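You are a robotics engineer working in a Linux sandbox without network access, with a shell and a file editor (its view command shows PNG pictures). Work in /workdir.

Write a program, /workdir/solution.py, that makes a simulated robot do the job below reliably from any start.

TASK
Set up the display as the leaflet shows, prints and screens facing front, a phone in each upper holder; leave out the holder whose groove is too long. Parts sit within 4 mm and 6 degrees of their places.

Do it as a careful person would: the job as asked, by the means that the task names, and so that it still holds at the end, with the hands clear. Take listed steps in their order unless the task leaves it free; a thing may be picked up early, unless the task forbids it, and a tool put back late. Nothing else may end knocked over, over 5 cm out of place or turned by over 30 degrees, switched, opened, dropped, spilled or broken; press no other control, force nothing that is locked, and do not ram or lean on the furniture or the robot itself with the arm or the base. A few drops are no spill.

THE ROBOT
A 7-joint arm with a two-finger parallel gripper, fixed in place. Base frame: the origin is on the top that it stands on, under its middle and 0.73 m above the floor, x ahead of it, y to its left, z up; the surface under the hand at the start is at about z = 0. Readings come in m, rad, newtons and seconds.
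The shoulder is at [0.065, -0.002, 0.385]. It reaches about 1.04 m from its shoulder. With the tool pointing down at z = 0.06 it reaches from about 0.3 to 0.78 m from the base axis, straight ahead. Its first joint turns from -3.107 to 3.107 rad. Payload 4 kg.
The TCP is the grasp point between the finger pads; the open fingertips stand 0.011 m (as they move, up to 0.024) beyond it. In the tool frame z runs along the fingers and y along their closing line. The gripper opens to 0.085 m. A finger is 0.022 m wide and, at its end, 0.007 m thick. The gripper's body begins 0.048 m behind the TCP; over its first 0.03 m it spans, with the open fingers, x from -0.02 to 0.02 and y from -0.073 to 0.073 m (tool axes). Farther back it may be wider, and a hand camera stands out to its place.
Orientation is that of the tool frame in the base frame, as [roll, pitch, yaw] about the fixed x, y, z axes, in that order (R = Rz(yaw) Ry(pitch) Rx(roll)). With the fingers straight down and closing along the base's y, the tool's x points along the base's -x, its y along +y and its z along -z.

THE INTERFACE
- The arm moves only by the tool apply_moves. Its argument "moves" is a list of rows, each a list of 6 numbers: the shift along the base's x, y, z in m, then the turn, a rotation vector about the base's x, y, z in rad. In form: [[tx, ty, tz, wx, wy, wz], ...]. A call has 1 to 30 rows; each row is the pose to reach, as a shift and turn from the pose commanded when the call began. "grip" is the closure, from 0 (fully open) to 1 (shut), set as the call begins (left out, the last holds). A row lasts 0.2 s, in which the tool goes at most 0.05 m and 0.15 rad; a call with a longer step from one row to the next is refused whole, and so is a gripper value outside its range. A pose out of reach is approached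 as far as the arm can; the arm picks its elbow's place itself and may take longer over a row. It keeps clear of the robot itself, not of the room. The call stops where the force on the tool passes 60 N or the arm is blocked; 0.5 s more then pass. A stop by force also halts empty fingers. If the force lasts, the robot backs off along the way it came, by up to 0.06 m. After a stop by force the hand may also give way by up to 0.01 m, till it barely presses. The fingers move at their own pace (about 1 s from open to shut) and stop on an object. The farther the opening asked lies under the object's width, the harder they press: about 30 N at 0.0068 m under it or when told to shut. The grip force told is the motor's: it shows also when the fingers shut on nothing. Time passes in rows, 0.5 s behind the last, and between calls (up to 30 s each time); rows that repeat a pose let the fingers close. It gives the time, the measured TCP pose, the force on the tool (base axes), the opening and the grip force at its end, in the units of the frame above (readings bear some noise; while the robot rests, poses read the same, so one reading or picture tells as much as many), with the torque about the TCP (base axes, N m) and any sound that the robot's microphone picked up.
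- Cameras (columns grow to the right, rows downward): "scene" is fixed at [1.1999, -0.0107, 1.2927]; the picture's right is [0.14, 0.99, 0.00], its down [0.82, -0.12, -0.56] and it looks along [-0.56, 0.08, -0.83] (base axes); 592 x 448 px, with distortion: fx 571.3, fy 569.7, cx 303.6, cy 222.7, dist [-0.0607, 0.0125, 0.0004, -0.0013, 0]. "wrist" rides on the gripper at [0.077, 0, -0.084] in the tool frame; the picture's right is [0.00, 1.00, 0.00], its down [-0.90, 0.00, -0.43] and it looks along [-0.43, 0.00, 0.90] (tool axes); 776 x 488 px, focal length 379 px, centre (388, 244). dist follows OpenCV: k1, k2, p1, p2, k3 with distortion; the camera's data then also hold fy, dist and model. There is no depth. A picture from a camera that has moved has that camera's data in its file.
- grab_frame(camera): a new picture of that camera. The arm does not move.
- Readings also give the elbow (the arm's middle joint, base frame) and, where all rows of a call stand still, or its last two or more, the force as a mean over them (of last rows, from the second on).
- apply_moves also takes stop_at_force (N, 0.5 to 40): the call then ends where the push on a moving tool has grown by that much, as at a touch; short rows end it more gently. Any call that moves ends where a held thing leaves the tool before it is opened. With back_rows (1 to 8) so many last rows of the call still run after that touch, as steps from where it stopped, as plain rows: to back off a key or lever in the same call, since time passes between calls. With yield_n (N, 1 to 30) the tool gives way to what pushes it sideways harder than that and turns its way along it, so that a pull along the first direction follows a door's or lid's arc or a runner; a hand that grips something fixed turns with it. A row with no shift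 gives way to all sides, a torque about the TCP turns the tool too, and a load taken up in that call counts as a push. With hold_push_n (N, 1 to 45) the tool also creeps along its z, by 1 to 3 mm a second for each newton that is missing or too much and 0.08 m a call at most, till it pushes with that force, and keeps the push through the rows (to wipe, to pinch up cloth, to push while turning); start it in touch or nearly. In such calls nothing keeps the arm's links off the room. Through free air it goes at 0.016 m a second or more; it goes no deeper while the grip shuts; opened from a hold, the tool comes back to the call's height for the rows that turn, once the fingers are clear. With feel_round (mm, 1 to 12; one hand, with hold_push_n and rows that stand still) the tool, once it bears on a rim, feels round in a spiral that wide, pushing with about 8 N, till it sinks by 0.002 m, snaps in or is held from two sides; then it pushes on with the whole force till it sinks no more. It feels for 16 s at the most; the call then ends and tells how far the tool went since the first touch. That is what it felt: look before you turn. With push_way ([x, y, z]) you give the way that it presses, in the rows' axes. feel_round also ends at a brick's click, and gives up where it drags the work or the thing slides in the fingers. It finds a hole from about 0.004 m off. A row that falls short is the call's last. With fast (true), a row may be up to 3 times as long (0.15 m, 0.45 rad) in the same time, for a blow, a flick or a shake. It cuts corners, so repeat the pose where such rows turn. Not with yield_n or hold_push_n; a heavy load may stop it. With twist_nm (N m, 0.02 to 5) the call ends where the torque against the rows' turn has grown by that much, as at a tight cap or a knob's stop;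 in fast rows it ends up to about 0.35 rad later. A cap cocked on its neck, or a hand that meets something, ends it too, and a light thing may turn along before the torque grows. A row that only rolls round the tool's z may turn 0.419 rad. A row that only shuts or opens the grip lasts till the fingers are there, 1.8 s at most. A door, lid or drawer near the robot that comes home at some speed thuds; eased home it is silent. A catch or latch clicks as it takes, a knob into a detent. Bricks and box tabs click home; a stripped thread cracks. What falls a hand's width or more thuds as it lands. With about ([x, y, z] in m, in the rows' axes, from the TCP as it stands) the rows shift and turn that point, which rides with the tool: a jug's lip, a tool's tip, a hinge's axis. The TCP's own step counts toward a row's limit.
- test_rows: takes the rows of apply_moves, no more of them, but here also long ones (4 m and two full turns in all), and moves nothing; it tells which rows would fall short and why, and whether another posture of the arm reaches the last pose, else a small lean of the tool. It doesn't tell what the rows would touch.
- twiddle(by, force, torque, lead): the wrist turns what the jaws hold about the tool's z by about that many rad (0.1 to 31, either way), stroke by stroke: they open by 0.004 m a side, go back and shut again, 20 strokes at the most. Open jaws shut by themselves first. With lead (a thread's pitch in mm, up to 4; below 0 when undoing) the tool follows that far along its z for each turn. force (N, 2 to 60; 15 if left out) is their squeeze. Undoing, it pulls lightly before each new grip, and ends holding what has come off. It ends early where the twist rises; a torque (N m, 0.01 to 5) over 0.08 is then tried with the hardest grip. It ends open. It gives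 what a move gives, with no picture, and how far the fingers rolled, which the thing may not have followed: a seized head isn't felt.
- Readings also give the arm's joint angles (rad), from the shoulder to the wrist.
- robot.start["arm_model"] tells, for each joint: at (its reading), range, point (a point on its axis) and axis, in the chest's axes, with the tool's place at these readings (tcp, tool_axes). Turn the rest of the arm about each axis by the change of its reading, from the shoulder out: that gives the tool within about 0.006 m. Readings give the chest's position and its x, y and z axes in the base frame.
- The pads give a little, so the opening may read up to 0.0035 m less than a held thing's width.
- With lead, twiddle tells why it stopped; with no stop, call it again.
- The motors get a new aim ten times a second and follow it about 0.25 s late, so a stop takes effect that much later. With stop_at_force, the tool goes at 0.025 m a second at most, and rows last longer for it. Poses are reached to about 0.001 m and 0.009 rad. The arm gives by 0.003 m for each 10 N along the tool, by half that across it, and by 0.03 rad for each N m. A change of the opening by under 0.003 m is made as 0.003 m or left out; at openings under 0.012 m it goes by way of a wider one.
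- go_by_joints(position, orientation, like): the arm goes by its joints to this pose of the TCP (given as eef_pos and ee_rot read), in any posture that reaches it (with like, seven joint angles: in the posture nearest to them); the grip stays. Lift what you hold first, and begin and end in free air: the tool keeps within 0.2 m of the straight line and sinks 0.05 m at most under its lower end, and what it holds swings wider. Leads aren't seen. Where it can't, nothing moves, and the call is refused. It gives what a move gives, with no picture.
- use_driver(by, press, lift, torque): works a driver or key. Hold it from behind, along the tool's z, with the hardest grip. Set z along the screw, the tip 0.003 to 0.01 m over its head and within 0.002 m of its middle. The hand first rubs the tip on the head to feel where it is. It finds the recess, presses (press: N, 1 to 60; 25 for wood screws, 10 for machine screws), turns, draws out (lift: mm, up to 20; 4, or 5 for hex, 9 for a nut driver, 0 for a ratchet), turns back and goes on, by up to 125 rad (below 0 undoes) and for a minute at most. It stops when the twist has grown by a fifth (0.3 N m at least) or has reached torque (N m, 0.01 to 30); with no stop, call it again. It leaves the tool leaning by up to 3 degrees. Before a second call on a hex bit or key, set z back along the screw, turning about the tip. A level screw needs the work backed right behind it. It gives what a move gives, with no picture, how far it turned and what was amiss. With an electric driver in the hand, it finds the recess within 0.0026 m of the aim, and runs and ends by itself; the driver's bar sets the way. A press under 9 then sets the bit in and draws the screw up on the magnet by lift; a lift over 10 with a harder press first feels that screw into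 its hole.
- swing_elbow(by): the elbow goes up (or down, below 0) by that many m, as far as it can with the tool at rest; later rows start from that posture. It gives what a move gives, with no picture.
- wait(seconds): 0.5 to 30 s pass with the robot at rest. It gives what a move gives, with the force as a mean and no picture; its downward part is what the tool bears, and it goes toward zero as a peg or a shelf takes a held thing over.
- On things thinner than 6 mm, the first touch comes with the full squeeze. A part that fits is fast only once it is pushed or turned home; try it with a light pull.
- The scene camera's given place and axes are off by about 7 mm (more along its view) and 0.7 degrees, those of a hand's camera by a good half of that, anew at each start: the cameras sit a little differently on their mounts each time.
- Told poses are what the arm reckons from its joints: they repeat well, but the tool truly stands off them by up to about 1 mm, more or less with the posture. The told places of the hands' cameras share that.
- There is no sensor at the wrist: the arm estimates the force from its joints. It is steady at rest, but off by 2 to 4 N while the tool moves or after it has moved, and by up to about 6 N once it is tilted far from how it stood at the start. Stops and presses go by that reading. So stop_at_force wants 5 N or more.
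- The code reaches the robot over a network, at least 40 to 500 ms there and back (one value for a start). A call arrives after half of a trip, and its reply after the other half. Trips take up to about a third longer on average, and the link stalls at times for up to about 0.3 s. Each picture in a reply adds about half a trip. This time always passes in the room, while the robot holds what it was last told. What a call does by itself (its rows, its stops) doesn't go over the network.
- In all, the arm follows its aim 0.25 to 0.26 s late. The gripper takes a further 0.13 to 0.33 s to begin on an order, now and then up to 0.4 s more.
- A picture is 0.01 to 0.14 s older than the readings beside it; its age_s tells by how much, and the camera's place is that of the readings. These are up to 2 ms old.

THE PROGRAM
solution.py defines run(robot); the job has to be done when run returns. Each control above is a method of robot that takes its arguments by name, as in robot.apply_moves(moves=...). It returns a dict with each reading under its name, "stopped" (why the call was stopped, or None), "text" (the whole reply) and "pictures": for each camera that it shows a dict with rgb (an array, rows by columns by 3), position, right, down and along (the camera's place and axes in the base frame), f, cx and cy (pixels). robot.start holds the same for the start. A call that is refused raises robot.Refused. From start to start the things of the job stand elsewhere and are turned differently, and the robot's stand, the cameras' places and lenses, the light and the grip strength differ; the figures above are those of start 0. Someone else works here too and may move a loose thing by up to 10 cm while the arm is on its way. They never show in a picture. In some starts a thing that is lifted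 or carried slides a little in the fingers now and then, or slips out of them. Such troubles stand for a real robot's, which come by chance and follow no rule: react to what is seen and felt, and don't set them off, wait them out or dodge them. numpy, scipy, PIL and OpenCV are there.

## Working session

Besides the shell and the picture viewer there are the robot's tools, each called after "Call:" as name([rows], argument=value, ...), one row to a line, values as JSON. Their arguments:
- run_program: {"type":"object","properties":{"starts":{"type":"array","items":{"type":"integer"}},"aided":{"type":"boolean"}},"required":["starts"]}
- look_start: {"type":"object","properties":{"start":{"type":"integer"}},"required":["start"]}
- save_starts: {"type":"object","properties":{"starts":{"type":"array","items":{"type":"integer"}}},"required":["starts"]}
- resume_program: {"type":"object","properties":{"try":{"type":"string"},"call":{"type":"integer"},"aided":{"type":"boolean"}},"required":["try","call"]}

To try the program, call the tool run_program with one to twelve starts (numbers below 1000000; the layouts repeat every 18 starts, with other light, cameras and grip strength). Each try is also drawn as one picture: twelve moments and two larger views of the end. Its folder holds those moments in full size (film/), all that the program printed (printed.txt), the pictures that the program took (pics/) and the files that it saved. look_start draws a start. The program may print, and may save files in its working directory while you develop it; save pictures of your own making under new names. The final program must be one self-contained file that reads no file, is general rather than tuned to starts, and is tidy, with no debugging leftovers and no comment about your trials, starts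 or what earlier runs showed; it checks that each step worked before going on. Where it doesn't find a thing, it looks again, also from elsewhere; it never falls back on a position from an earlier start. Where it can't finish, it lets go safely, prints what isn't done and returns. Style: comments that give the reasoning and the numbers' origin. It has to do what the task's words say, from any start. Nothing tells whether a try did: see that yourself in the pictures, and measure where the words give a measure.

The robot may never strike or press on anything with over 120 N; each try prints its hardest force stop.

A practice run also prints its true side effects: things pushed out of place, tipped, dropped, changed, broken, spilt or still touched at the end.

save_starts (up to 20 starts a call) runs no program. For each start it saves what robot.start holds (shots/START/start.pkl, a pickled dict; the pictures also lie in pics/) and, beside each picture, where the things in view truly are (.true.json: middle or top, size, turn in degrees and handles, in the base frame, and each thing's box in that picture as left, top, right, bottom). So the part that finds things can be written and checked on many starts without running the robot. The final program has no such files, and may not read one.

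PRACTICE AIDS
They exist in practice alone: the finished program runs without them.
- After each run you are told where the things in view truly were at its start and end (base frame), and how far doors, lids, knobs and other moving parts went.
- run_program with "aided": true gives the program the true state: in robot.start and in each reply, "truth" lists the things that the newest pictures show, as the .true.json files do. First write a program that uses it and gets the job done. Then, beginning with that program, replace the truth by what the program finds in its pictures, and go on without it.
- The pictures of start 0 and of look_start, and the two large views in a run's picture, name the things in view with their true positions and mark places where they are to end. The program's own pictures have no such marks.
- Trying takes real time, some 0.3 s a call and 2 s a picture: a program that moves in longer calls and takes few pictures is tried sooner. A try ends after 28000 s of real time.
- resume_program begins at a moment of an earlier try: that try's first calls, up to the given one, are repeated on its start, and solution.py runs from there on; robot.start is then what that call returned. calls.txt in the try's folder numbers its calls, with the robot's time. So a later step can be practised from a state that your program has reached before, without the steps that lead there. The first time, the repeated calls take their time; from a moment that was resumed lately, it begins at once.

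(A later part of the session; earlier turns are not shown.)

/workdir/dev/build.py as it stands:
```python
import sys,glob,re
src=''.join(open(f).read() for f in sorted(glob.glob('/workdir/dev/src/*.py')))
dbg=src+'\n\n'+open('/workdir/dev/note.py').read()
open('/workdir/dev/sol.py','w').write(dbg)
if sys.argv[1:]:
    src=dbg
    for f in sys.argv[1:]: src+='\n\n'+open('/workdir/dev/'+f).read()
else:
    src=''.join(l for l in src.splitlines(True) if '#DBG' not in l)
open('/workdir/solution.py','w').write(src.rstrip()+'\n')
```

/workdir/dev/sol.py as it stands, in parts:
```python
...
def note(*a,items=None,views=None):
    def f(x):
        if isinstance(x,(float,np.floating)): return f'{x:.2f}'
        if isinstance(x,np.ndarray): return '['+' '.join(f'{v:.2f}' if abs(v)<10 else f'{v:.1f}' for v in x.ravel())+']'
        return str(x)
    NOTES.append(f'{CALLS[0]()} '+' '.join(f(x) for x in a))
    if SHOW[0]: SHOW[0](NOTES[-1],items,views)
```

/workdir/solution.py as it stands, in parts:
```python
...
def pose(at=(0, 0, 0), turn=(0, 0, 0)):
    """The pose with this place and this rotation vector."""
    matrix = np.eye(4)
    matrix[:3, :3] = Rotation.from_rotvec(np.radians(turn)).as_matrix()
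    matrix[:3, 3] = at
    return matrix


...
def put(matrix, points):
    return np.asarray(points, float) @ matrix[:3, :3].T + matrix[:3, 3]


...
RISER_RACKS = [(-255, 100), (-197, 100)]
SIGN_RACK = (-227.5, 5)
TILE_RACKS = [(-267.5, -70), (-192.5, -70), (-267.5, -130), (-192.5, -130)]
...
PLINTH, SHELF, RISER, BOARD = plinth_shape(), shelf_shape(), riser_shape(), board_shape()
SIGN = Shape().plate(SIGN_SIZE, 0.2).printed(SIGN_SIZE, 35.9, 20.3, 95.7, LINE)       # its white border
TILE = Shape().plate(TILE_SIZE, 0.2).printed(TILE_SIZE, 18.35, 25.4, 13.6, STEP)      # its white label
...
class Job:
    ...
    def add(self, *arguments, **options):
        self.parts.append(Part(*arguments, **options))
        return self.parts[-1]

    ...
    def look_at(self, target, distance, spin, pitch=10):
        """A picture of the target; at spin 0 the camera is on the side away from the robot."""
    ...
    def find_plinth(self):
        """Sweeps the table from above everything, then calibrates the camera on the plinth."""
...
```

```bash
cd /workdir/dev; cat src/30_vision.py; cat hook.py note.py lib.py
```

```text
# --------------------------------------------------------------------------------- vision

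# The camera's told place on the tool (x to the picture's right, y down, z along the view).
TOLD_MOUNT = pose((77, 0, -85), (0, -25.5, 0)) @ pose(turn=(0, 0, 90))


class View:
    """A picture of the hand's camera, with the pose and opening of the hand that took it."""

    def __init__(self, picture, opening, mount, balance=(1, 1, 1)):
        self.rgb = cv2.GaussianBlur(picture["rgb"].astype(np.float32), (0, 0), 0.6) * np.float32(balance)
        self.focal, self.centre = picture["f"], np.array([picture["cx"], picture["cy"]])
        told = np.eye(4)
        axes = np.column_stack([picture["right"], picture["down"], picture["along"]])
        told[:3, :3] = Rotation.from_matrix(axes).as_matrix()
        told[:3, 3] = np.array(picture["position"]) * 1000
        self.tool = told @ inv(TOLD_MOUNT)
        self.camera = self.tool @ mount
        self.fingers = solids_of(hand_shape(opening), self.tool)[:6]
        self.strengths, self.glazes, self.wood, self.load = {}, {}, [], []

    def project(self, points):
        """Pixels of points in the base frame; what is behind the camera lands far outside."""
        local = put(inv(self.camera), points)
        return self.focal * local[..., :2] / np.maximum(local[..., 2:], 1) + self.centre

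    def shows(self, pixels, border=6):
        return ((pixels > border) & (pixels < np.array(self.rgb.shape[1::-1]) - 1 - border)).all(-1)

    def cover(self, solids, grow=0):
        """The pixels that the solids cover."""
        mask = np.zeros(self.rgb.shape[:2], np.uint8)
        for solid in solids:
            pixels = np.clip(self.project(solid.corners), -20000, 20000)
            cv2.fillConvexPoly(mask, cv2.convexHull(np.round(pixels * 16).astype(np.int32)), 1, shift=4)
        return cv2.dilate(mask, np.ones((2 * grow + 1,) * 2, np.uint8)) > 0

    def image(self, glaze):
        """What edges are sought in: the picture, or its likeness to a holder's glaze."""
        return np.dstack([self.glaze(glaze) * 40 + 100] * 3) if glaze else self.rgb

    def edge_strengths(self, glaze, slack):
        """For each of eight directions, how clear an edge is within `slack` of each pixel (0 to 1)."""
        if (glaze, slack) not in self.strengths:
            smooth = cv2.GaussianBlur(self.image(glaze), (0, 0), 1.0)
            level = cv2.blur(smooth.mean(2), (9, 9)) + (150 if glaze else 25)
            dx, dy = (cv2.Sobel(smooth, cv2.CV_32F, i, 1 - i) / 8 for i in (1, 0))
            xx, xy, yy = (dx * dx).sum(2), (dx * dy).sum(2), (dy * dy).sum(2)
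            maps, kernel = [], np.ones((2 * slack + 1,) * 2, np.uint8)
            for angle in np.arange(8) * np.pi / 8:
                c, s = np.float32(np.cos(angle)), np.float32(np.sin(angle))
                across = np.sqrt(np.abs(c * c * xx + 2 * c * s * xy + s * s * yy))
                along = np.sqrt(np.abs(s * s * xx - 2 * c * s * xy + c * c * yy))
                maps.append(cv2.blur(cv2.dilate(np.tanh(np.maximum(across - along, 0) / level * 16), kernel), (3, 3)))
            self.strengths[glaze, slack] = np.array(maps)
        return self.strengths[glaze, slack]

    def glaze(self, colour):
        """How much each pixel looks like the colour: from -1 on wood over 0 on grey to 1.

        Ratios of the channels don't change with shade. Grey and all kinds of wood lie on one
        line in them; yellow is on one side of it, red and purple are on the other.
        """
        if colour not in self.glazes:
            level = np.log(self.rgb + 6)
            red, blue = level[..., 0] - level[..., 1], level[..., 2] - level[..., 1]
            aside, grey = red + 0.58 * blue, np.tanh((0.11 - np.hypot(red, blue)) / 0.04)
            if colour == "white":
                lit = level[..., 1] - np.percentile(level[::4, ::4, 1], 85) + 0.9    # felt is darker
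                likeness = np.minimum(grey, np.tanh(lit / 0.15))
                likeness[~self.cover(self.wood) & (likeness > 0)] *= 0.1             # the table is grey too
                likeness = cv2.morphologyEx(likeness, cv2.MORPH_OPEN, np.ones((3, 3), np.uint8))
            else:
                margin = {"yellow": np.minimum(-aside - 0.07, red + 0.03), "red": np.minimum(aside - 0.2, 0.12 - blue),
                          "purple": np.minimum(aside - 0.2, blue - 0.05)}[colour]
                likeness = np.maximum(np.tanh(margin / 0.06), (grey - 1) / 2)        # glare is grey
            self.glazes[colour] = cv2.morphologyEx(likeness, cv2.MORPH_CLOSE, np.ones((5, 5), np.uint8))
        return self.glazes[colour]


class Samples(namedtuple("Samples", "points pixels normals kinds weights")):
    """Points of a shape in its own frame, and where and which way they lie in a picture."""

    def only(self, chosen):
        return Samples(*(column[chosen] for column in self))


def edge_samples(view, shape, where):
    points = put(where, shape.edges[:, :3])
    pixels = view.project(points)
    along = view.project(put(where, shape.edges[:, :3] + shape.edges[:, 3:6])) - pixels
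    length = norm(along, axis=1)
    normals = np.c_[-along[:, 1], along[:, 0]] / np.maximum(length, 0.25)[:, None]
    # Where a pad's wall faces the camera, the felt's edge and the rim can't be told apart.
    wall = ((pixels - view.project(points - (0, 0, PAD_DEPTH))) * normals).sum(1)
    seen = view.shows(pixels) & (length > 0.25) & ((shape.edges[:, 6] != FELT) | (wall < 0.8))
    seen[seen] = ~hidden(points[seen], view.camera[:3, 3], solids_of(shape, where))
    return Samples(shape.edges[:, :3], pixels, normals, *shape.edges[:, 6:].T).only(seen)


def outline_samples(view, shape, where):
    points, normals = [], []
    for corners in shape.corners:
        pixels = view.project(put(where, corners)).astype(np.float32)
        ring = cv2.convexHull(pixels, returnPoints=False)[:, 0]
        for start, end in zip(ring, np.roll(ring, -1)):
            side = pixels[end] - pixels[start]
            count = int(min(norm(side) / 4 + 0.7, 25))
            for share in (np.arange(count) + 0.5) / max(count, 1):
                points.append(corners[start] + share * (corners[end] - corners[start]))
                normals.append(np.array([-side[1], side[0]]) / norm(side))
    points, normals = np.reshape(points, (-1, 3)), np.reshape(normals, (-1, 2))
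    pixels = view.project(put(where, points))
    seen = view.shows(pixels)
    beside = np.round(pixels[seen] - 2.5 * normals[seen]).astype(int)
    seen[seen] = ~view.cover(solids_of(shape, where))[beside[:, 1], beside[:, 0]]
    return Samples(points, pixels, normals, np.full(len(points), STEP), np.ones(len(points))).only(seen)


def visible(view, part, where, others):
    """The samples of the part's edges, or of a holder's outline, that nothing hides."""
    samples = (outline_samples if part.glaze else edge_samples)(view, part.shape, where)
    return samples.only(~hidden(put(where, samples.points), view.camera[:3, 3], view.fingers + view.load + others))


def crowded(pixels, normals, limit=3.0):
    """Which samples have a second edge so close beside them that the two blur into one."""
    offset = pixels[None] - pixels[:, None]
    across = np.abs((offset * normals[:, None]).sum(2))
    return ((across > 0.4) & (across < limit) & (norm(offset, axis=2) < 9)
            & (np.abs(normals @ normals.T) > 0.95)).any(1)


def snap(image, pixels, normals, kinds, reach):
    """How far along each normal the clearest edge of its kind lies, and whether there is one."""
    step, span = 0.25, 3
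    offsets = np.arange(-reach - 3, reach + 3.01, step)
    tangents = np.c_[normals[:, 1], -normals[:, 0]]
    profile = 0
    for shift in (-1.5, -0.5, 0.5, 1.5):
        at = (pixels + shift * tangents)[:, None] + offsets[:, None] * normals[:, None]
        profile = profile + cv2.remap(image, at.astype(np.float32), None, cv2.INTER_CUBIC,
                                      borderMode=cv2.BORDER_REPLICATE) / 4
    # Wood is bright in red and green; felt and shade are not, even where they glare.
    bright = profile[..., :2].sum(2) * 0.8

    def at(values, shift):
        return values[:, 11 + shift:len(offsets) - 11 + shift]

    rise = at(bright, span) - at(bright, -span)
    ridge = at(bright, 0) - (at(bright, 10) + at(bright, -10)) / 2
    change = norm(at(profile, span) - at(profile, -span), axis=2)
    strength = np.choose(kinds.astype(int)[:, None], [change, rise, ridge, rise])
    offsets = offsets[11:-11]
    peak = (strength[:, 1:-1] >= strength[:, :-2]) & (strength[:, 1:-1] >= strength[:, 2:])
    nearness = 1 - 0.5 * (offsets[1:-1] / reach) ** 2
    index = (strength[:, 1:-1] * peak * nearness).argmax(1) + 1
    rows = np.arange(len(index))
    before, top, after = (strength[rows, index + k] for k in (-1, 0, 1))
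    between = np.clip((before - after) / np.minimum(2 * (before - 2 * top + after), -1e-6), -1, 1)
    return offsets[index] + step * between, peak[rows, index - 1] & (top > 1.5 + 0.04 * profile.mean((1, 2)))


def match(view, part, where, others, reach):
    """The part's samples that are found in the picture, at their pixels there, and all tried."""
    tried = visible(view, part, where, others)
    if not part.glaze:
        tried = tried.only(~crowded(tried.pixels, tried.normals))
    if not len(tried.points):
        return tried, tried
    shift, found = snap(view.image(part.glaze), tried.pixels, tried.normals, tried.kinds, reach)
    return tried._replace(pixels=tried.pixels + shift[:, None] * tried.normals).only(found), tried


def slopes(view, frame, points, pixels, normals):
    """The matched points' misses in pixels, and how a twist in `frame` changes them."""
    to_camera = inv(view.camera) @ frame
    local = put(to_camera, points)
    flat = local[:, :2] / local[:, 2:]
    misses = ((view.focal * flat + view.centre - pixels) * normals).sum(1)
    pull = np.c_[normals, -(normals * flat).sum(1)] * view.focal / local[:, 2:] @ to_camera[:3, :3]
    return misses, np.c_[pull, np.radians(np.cross(points, pull))]


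Fit = namedtuple("Fit", "offset share count")


def refine(views, frames, part, guess, others, spread, start=np.zeros(6), reaches=(4, 2.5, 1.5)):
    """Fits the part to the views, in each of which it stands near `frame @ guess`.

    The frame is the hand for a held part, and the expected pose for one that stands.
    `spread` tells how far the part may be off along and about the frame's axes.
    Gives the twist found, the share of the edges that agree with it, and their samples' number.
    """
    spread, offset = np.maximum(spread, 1e-3), np.array(start, float)
    if part.glaze:                                  # its bumps are up to 1 mm high
        distance = norm((frames[0] @ guess - views[0].camera)[:3, 3])
        reaches = np.multiply(reaches, 1 + 0.7 * views[0].focal / distance)
    for reach in reaches:
        found, tried = zip(*[match(view, part, frame @ untwist(offset) @ guess, others, reach)
                             for view, frame in zip(views, frames)])
        if sum(len(each.points) for each in found) < 8:
            return Fit(offset, 0, 0)
        for _ in range(4):
            parts = [slopes(view, frame @ untwist(offset), put(guess, each.points), each.pixels, each.normals)
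                     for view, frame, each in zip(views, frames, found)]
            misses, rates = (np.concatenate(column) for column in zip(*parts))
            # Seen from near, the drawing's own error of 0.15 mm outweighs the picture's.
            weight = 1 / (1 + (misses / (reach / 3.5)) ** 2) / (0.5 + 0.25 * (rates[:, :3] ** 2).sum(1))
            step = np.linalg.solve(rates.T * weight @ rates + np.diag(spread ** -2.0),
                                   -rates.T @ (weight * misses) - offset / spread ** 2)
            offset = twist(untwist(offset) @ untwist(step))
    found, tried = (np.concatenate([each.weights for each in column]) for column in (found, tried))
    agree = np.abs(misses + rates @ step) < reach * 0.5 + 0.15 * norm(rates[:, :3], axis=1)
    return Fit(offset, found[agree].sum() / tried.sum(), len(tried))


def lattice(spans, steps):
    """All twists within the spans, at these steps."""
    return np.array(list(product(*[np.arange(-(span // step), span // step + 0.5) * step
                                   for span, step in zip(spans, steps)])))


def edge_scores(view, frame, part, guess, others, twists, slack=2):
    """How well the part's edges lie on the picture's at each twist, within `slack` pixels, and
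    the pixels at which they then lie."""
    samples = visible(view, part, frame @ guess, others)
    if len(samples.points) < 8:
        return np.zeros(len(twists)), None
    shares = np.cumsum(samples.weights) / samples.weights.sum()
    samples = samples.only(np.searchsorted(shares, np.arange(0.005, 1, 0.01)))      # a hundred, by their weight
    points = put(guess, samples.points)
    direction = np.round(np.arctan2(*samples.normals.T[::-1]) / np.pi * 8).astype(int) % 8
    turns = Rotation.from_rotvec(np.radians(twists[:, 3:])).as_matrix()
    pixels = view.project(put(frame, points @ turns.transpose(0, 2, 1) + twists[:, None, :3]))
    inside = view.shows(pixels, 1)
    column, row = np.where(inside[..., None], pixels + 0.5, 0).astype(int).transpose(2, 0, 1)
    return np.where(inside, view.edge_strengths(part.glaze, slack)[direction, row, column], 0.3).mean(1), pixels


def search(view, frame, part, guess, others, twists, slack=2, keep=3):
    """The twists with the best scores that are not each other's neighbours."""
    score, pixels = edge_scores(view, frame, part, guess, others, twists, slack)
    best = []
    while pixels is not None and len(best) < keep:
        index = score.argmax()
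        best.append(twists[index])
        score[norm(pixels - pixels[index], axis=2).mean(1) < 2 * slack] = -1
    return best


def fit(views, frames, part, guess, others, near, far, twists, margin):
    """The fit near the guess, unless one at another of the twists is better by the margin."""
    best = refine(views, frames, part, guess, others, near)
    needed = best.share + margin
    if needed < 1:
        for start in search(views[-1], frames[-1], part, guess, others, twists, keep=4):
            if (other := refine(views, frames, part, guess, others, far, start)).share > needed:
                best, needed = other, other.share
    return best


def calibrate(views, part, poses):
    """The camera's true place on the tool, and the plinth's pose, from views of the plinth.

    `poses` are the plinth's as fitted to each view alone. The views are taken with the hand
    turned different ways, so they agree only with the true mount. Each view may also be off
    by the arm's own error, about 0.5 mm and 0.05 degrees.
    """
    matches = [match(view, part, where, [], 2)[0][:3] for view, where in zip(views, poses)]
    mount = inv(views[0].tool) @ views[0].camera
    plinth = pose((*poses[0][:2, 3], BOARD_TOP), (0, 0, heading_of(poses[0])))
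    spread = np.r_[[8] * 3, [1] * 3, 50, 50, 0.2, 0.02, 0.02, 10, ([0.5] * 3 + [0.05] * 3) * len(views)]
    offset = np.zeros(len(spread))
    for scale in (50, 10, 2, 0.6, 0.6, 0.6):
        normal, pull = np.diag(spread ** -2.0), -offset / spread ** 2
        where = plinth @ untwist(offset[6:12])
        for k, (view, (points, pixels, normals)) in enumerate(zip(views, matches)):
            own = slice(12 + 6 * k, 18 + 6 * k)
            view.camera = view.tool @ untwist(offset[own]) @ mount @ untwist(offset[:6])
            rates = np.zeros((len(points), len(spread)))
            misses, rates[:, 6:12] = slopes(view, where, points, pixels, normals)
            for columns, frame in ((slice(0, 6), view.camera), (own, view.tool)):
                rates[:, columns] = -slopes(view, frame, put(inv(frame) @ where, points), pixels, normals)[1]
            weight = 1 / (1 + (misses / scale) ** 2)
            normal += rates.T * weight @ rates
            pull -= rates.T @ (weight * misses)
        offset += np.linalg.solve(normal, pull)
    mount = mount @ untwist(offset[:6])
    for view in views:
        view.camera = view.tool @ mount
    return mount, plinth @ untwist(offset[6:12])


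def from_above(view, image, height, middle, size, scale):
    """The image as a map of the plane z = height round `middle`, and where it is known."""
    steps = (np.arange(size) - (size - 1) / 2) * scale
    x, y = np.meshgrid(middle[0] + steps, middle[1] + steps)
    pixels = view.project(np.dstack([x, y, np.full_like(x, height)])).astype(np.float32)
    free = np.ones(image.shape[:2], np.float32)
    free[int(image.shape[0] * 0.6):] = 0                      # the fingers' part of the picture
    free[:int(image.shape[0] * 0.8), int(view.centre[0] - 100):int(view.centre[0] + 100)] = 1
    return (cv2.remap(image, pixels, None, cv2.INTER_LINEAR),
            cv2.remap(free, pixels, None, cv2.INTER_NEAREST) > 0, np.dstack([x, y]))


def spot_deck(view, size, pad_x, pad_y, count=3):
    """Likely poses of the plinth or the shelf: orange wood with two grey pads at their distance."""
    scale, top = 4, BOARD_TOP + size[2]
    smooth = cv2.GaussianBlur(view.rgb, (0, 0), 1.5)
    warmth = (smooth[..., 0] - smooth[..., 2]) / (smooth[..., 0] + smooth[..., 2] + 60)
    eye, along = view.camera[:3, 3], view.camera[:3, 2]
    warmth, known, places = from_above(view, warmth, top, eye + along * (top - eye[2]) / along[2], 300, scale)
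    warmth[~known] = np.median(warmth[known])
    half = 42
    x, y = np.meshgrid(*[np.arange(-half, half + 1.0) * scale] * 2)
    found = []
    for heading in range(0, 360, 4):
        u, v = put(pose(turn=(0, 0, -heading)), np.dstack([x, y, 0 * x])).transpose(2, 0, 1)[:2]
        wood = (np.abs(u) < size[0] / 2) & (np.abs(v) < size[1] / 2)
        pads = (np.abs(np.abs(u) - pad_x) < PAD[0] / 2) & (np.abs(v - pad_y) < PAD[1] / 2)
        rim = wood & (np.abs(np.abs(u) - pad_x) < PAD[0] / 2 + 25) & (np.abs(v - pad_y) < PAD[1] / 2 + 25) & ~pads
        # Each pad has to stand out by itself, so the weaker of the two counts.
        score = np.minimum(*[cv2.filter2D(warmth, -1, np.float32((rim & side) / (rim & side).sum()
                                                                 - (pads & side) / (pads & side).sum()))
                             for side in (u < 0, u > 0)])
        row, column = np.unravel_index(score.argmax(), score.shape)
        found.append((score[row, column], pose((*places[row, column], BOARD_TOP), (0, 0, heading))))
    best = []
    for _, where in sorted(found, key=lambda entry: -entry[0]):
        if all(apart(where, other)[0] > 30 or apart(where, other)[1] > 15 for other in best):
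            best.append(where)
    return best[:count]


def spot_colour(views, colour, middle, level, count=3):
    """Likely places of holders on this level: where all views that show a spot see the colour."""
    scale, total, weight = 4, 0, 0.3
    for view in views:
        likeness, known, places = from_above(view, view.glaze(colour), level + 20, middle, 300, scale)
        total, weight = total + likeness * known, weight + known
    score = cv2.GaussianBlur(np.float32(total / weight), (0, 0), 15 / scale)
    found = []
    while len(found) < count and score.max() > 0.2:
        place = places[np.unravel_index(score.argmax(), score.shape)]
        found.append(pose((*place, level)))
        score[norm(places - place, axis=2) < 50] = -1
    return found


def skyline(solids, middle, reach, scale):
    """A map of the solids' tops round the point; its rows run along x."""
    heights = np.zeros((2 * (reach // scale) + 1,) * 2, np.float32)
    for corners in sorted((solid.corners for solid in solids), key=lambda corners: corners[:, 2].max()):
        cells = (corners[:, 1::-1] - middle[1::-1]) / scale + reach // scale
        cv2.fillConvexPoly(heights, cv2.convexHull(np.round(cells).astype(np.int32)), corners[:, 2].max())
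    return heights


def spot_plate(views, part, middle, others, count=25):
    """Likely poses of a plate that rests on any of its faces, on the highest thing under it."""
    reach, scale = 96, 3
    heights, shifts = skyline(others, middle, reach, scale), lattice((reach, reach, 0, 0, 0, 0), (scale,) * 6)
    frame, found = pose((*middle[:2], np.median(heights))), []
    for turn, heading in product(((0, 0, 0), (90, 0, 0), (0, 90, 0)), range(0, 180, 6)):
        guess = pose(turn=(0, 0, heading)) @ resting(part.shape, pose(turn=turn))
        shrunk = solids_of(part.shape, guess @ np.diag((0.9, 0.9, 0.9, 1)))[:1]     # it may touch a neighbour
        footprint = skyline(shrunk, np.zeros(3), reach, scale) > 0
        shifts[:, 2] = cv2.dilate(heights, np.uint8(footprint)).ravel() - frame[2, 3]
        score = sum(edge_scores(view, frame, part, guess, [], shifts)[0] for view in views)
        for _ in range(2):
            index = score.argmax()
            found.append((score[index], frame @ untwist(shifts[index]) @ guess))
            score[norm(shifts - shifts[index], axis=1) < 20] = 0
    return [where for _, where in sorted(found, key=lambda entry: -entry[0])[:count]]


def evidence(view, colour, where, others):
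    """The likeness to the colour, but 0 where the fingers or other things are in front."""
    eye = view.camera[:3, 3]
    nearer = [solid for solid in others
              if solid.radius < 120 and norm(solid.middle - eye) < norm(where[:3, 3] - eye) - 30]
    return view.glaze(colour) * ~view.cover(view.fingers + nearer, 2)


def search_outline(views, colour, shape, guesses, others, span=18):
    """For each guess, the shift along the table at which the shape covers most of the colour."""
    shifts = lattice((span, span, 0), (2, 2, 1))
    maps = [cv2.copyMakeBorder(evidence(view, colour, guesses[0], others), *[80] * 4, cv2.BORDER_CONSTANT)
            for view in views]
    found = []
    for guess in guesses:
        solids, score = solids_of(shape, guess), np.zeros(len(shifts))
        middle = np.mean([solid.middle for solid in solids], axis=0)
        for view, likeness in zip(views, maps):
            cover = view.cover(solids).astype(np.uint8)
            x, y, width, height = cv2.boundingRect(cover)
            if width:
                sums = cv2.matchTemplate(likeness[y:y + height + 160, x:x + width + 160],
                                         np.float32(cover[y:y + height, x:x + width]), cv2.TM_CCORR)
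                column, row = np.clip(view.project(middle + shifts) - view.project(middle) + 80.5, 0, 160).astype(int).T
                score += sums[row, column]
        found.append((score.max(), pose(shifts[score.argmax()]) @ guess))
    return [where for _, where in sorted(found, key=lambda entry: -entry[0])]


def covered(views, colour, shape, where, others):
    """The sum of the evidence under the shape, and the number of pixels that bear on it."""
    values = np.concatenate([evidence(view, colour, where, others)[view.cover(solids_of(shape, where))]
                             for view in views])
    return values.sum(), np.count_nonzero(values)


import pickle as _pickle, time as _time, traceback as _tb
class _Recorder:
    def __init__(s, robot):
        s._r=robot; s.start=robot.start; s.Refused=robot.Refused; s.log=[('start',{},s._slim(robot.start))]; s.truth={}
    def _slim(s,r):
        r=dict(r)
        if r.get('pictures'):
            r['pictures']={c:dict(p,rgb=cv2.imencode('.png',p['rgb'])[1]) for c,p in r['pictures'].items()}
        return r
    def __getattr__(s,name):
        def call(**kw):
            try: r=getattr(s._r,name)(**kw)
            except s.Refused as e:
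                s.log.append((name,kw,{'refused':str(e)})); note('REFUSED',str(e)[:200]); raise
            s.log.append((name,kw,s._slim(r)))
            if r.get('stopped') and 'as much as was asked' not in r['stopped']: note('STOP',r['stopped'][:200])
            for l in r.get('text','').split('\n'):
                if 'sound' in l or 'hear' in l: note('SOUND',l[:150])
            if 'elbow' in r and r['elbow'][2]<.5: note('LOW ELBOW',np.degrees(r['joint angles']))
            return r
        return call
_run=run
def run(robot):
    global RECORDER
    rec=RECORDER=_Recorder(robot); NOTES.clear(); CALLS[0]=lambda:len(rec.log)-1
    np.set_printoptions(suppress=True,precision=2,linewidth=200)
    try: _run(rec)
    except Exception: print(_tb.format_exc()[-500:])
    finally:
        _pickle.dump(rec.log,open('rec.pkl','wb')); open('notes.txt','w').write('\n'.join(NOTES)+'\n')
NOTES=[]; SHOW=[None]; CALLS=[lambda:0]
def note(*a,items=None,views=None):
    def f(x):
        if isinstance(x,(float,np.floating)): return f'{x:.2f}'
        if isinstance(x,np.ndarray): return '['+' '.join(f'{v:.2f}' if abs(v)<10 else f'{v:.1f}' for v in x.ravel())+']'
        return str(x)
    NOTES.append(f'{CALLS[0]()} '+' '.join(f(x) for x in a))
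    if SHOW[0]: SHOW[0](NOTES[-1],items,views)
import pickle, sys, time, json, glob
sys.path.insert(0,'/workdir/dev')
from sol import *
import sol
np.set_printoptions(suppress=True,precision=2,linewidth=200)
def load(run):
    log=pickle.load(open(f'/workdir/runs/{run}/rec.pkl','rb'))
    return log
def pic(p): return dict(p,rgb=cv2.imdecode(p['rgb'],1))
def views_of(log,mount=TOLD_MOUNT,balance=(1,1,1)):
    out=[];w=85
    for i,(n,kw,r) in enumerate(log):
        if 'width' in r: w=r['width']*1000
        if n=='grab_frame' and 'wrist' in r.get('pictures',{}):
            v=View(pic(r["pictures"]["wrist"]),w,mount,balance); v.index=i; v.raw=pic(r['pictures']['wrist'])['rgb']; v.truth=r.get('truth'); out.append(v)
    return out
def truekit(s):
    import cam
    o,K=cam.kit(s); M=np.eye(4); M[:3,:3]=K; M[:3,3]=o*1000; return M
def draw(view,items,scale=2,img=None):
    im=cv2.resize(view.raw[:,:,::-1].copy(),None,fx=scale,fy=scale,interpolation=cv2.INTER_CUBIC) if img is None else img
    for shape,where,col in items:
        if len(shape.edges):
            px=edge_samples(view,shape,where).pixels
            for p in px: cv2.circle(im,tuple(np.round(((p+.5)*scale-.5)*16).astype(int)),12,col,-1,cv2.LINE_AA,4)
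        else:
            for c in shape.corners:
                h=cv2.convexHull(np.round(((view.project(put(where,c))+.5)*scale-.5)*16).astype(np.int32))
                cv2.polylines(im,[h],True,col,1,cv2.LINE_AA,4)
    return im
def crop(im,c,w,h,scale=1):
    x=int(np.clip(c[0]*scale-w/2,0,max(0,im.shape[1]-w)));y=int(np.clip(c[1]*scale-h/2,0,max(0,im.shape[0]-h)))
    o=im[y:y+h,x:x+w]
    return cv2.copyMakeBorder(o,0,h-o.shape[0],0,w-o.shape[1],cv2.BORDER_CONSTANT)
def sheet(ims,cols,out='/tmp/a.png'):
    ims=list(ims)
    while len(ims)%cols: ims.append(ims[0]*0)
    cv2.imwrite(out,np.vstack([np.hstack(ims[i:i+cols]) for i in range(0,len(ims),cols)]))
```

```bash
cd /workdir/dev; cat > exp_tiles.py <<'EOF'
def run(robot):
    job = Job(robot)
    job.find_plinth()
    board = job.board
    risers = [job.add("riser", RISER, pose((x, y, 0)), board) for x, y in RISER_RACKS]
    sign = job.add("sign", SIGN, pose((*SIGN_RACK, 0)), board)
    tiles = [job.add("name tile", TILE, pose((x, y, 0)), board) for x, y in TILE_RACKS]
    middle = np.mean([put(tile.where, (0, 0, 15)) for tile in tiles], axis=0)
    for spin, pitch in ((0, 10), (60, 10), (-60, 10), (0, -10), (60, -10), (-60, -10)):
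        job.look_at(middle, 300, spin, pitch)
        note('tilelook', spin, pitch)
EOF
python3 build.py exp_tiles.py hook.py; tail -5 /workdir/solution.py
```

```text
    np.set_printoptions(suppress=True,precision=2,linewidth=200)
    try: _run(rec)
    except Exception: print(_tb.format_exc()[-500:])
    finally:
        _pickle.dump(rec.log,open('rec.pkl','wb')); open('notes.txt','w').write('\n'.join(NOTES)+'\n')
```

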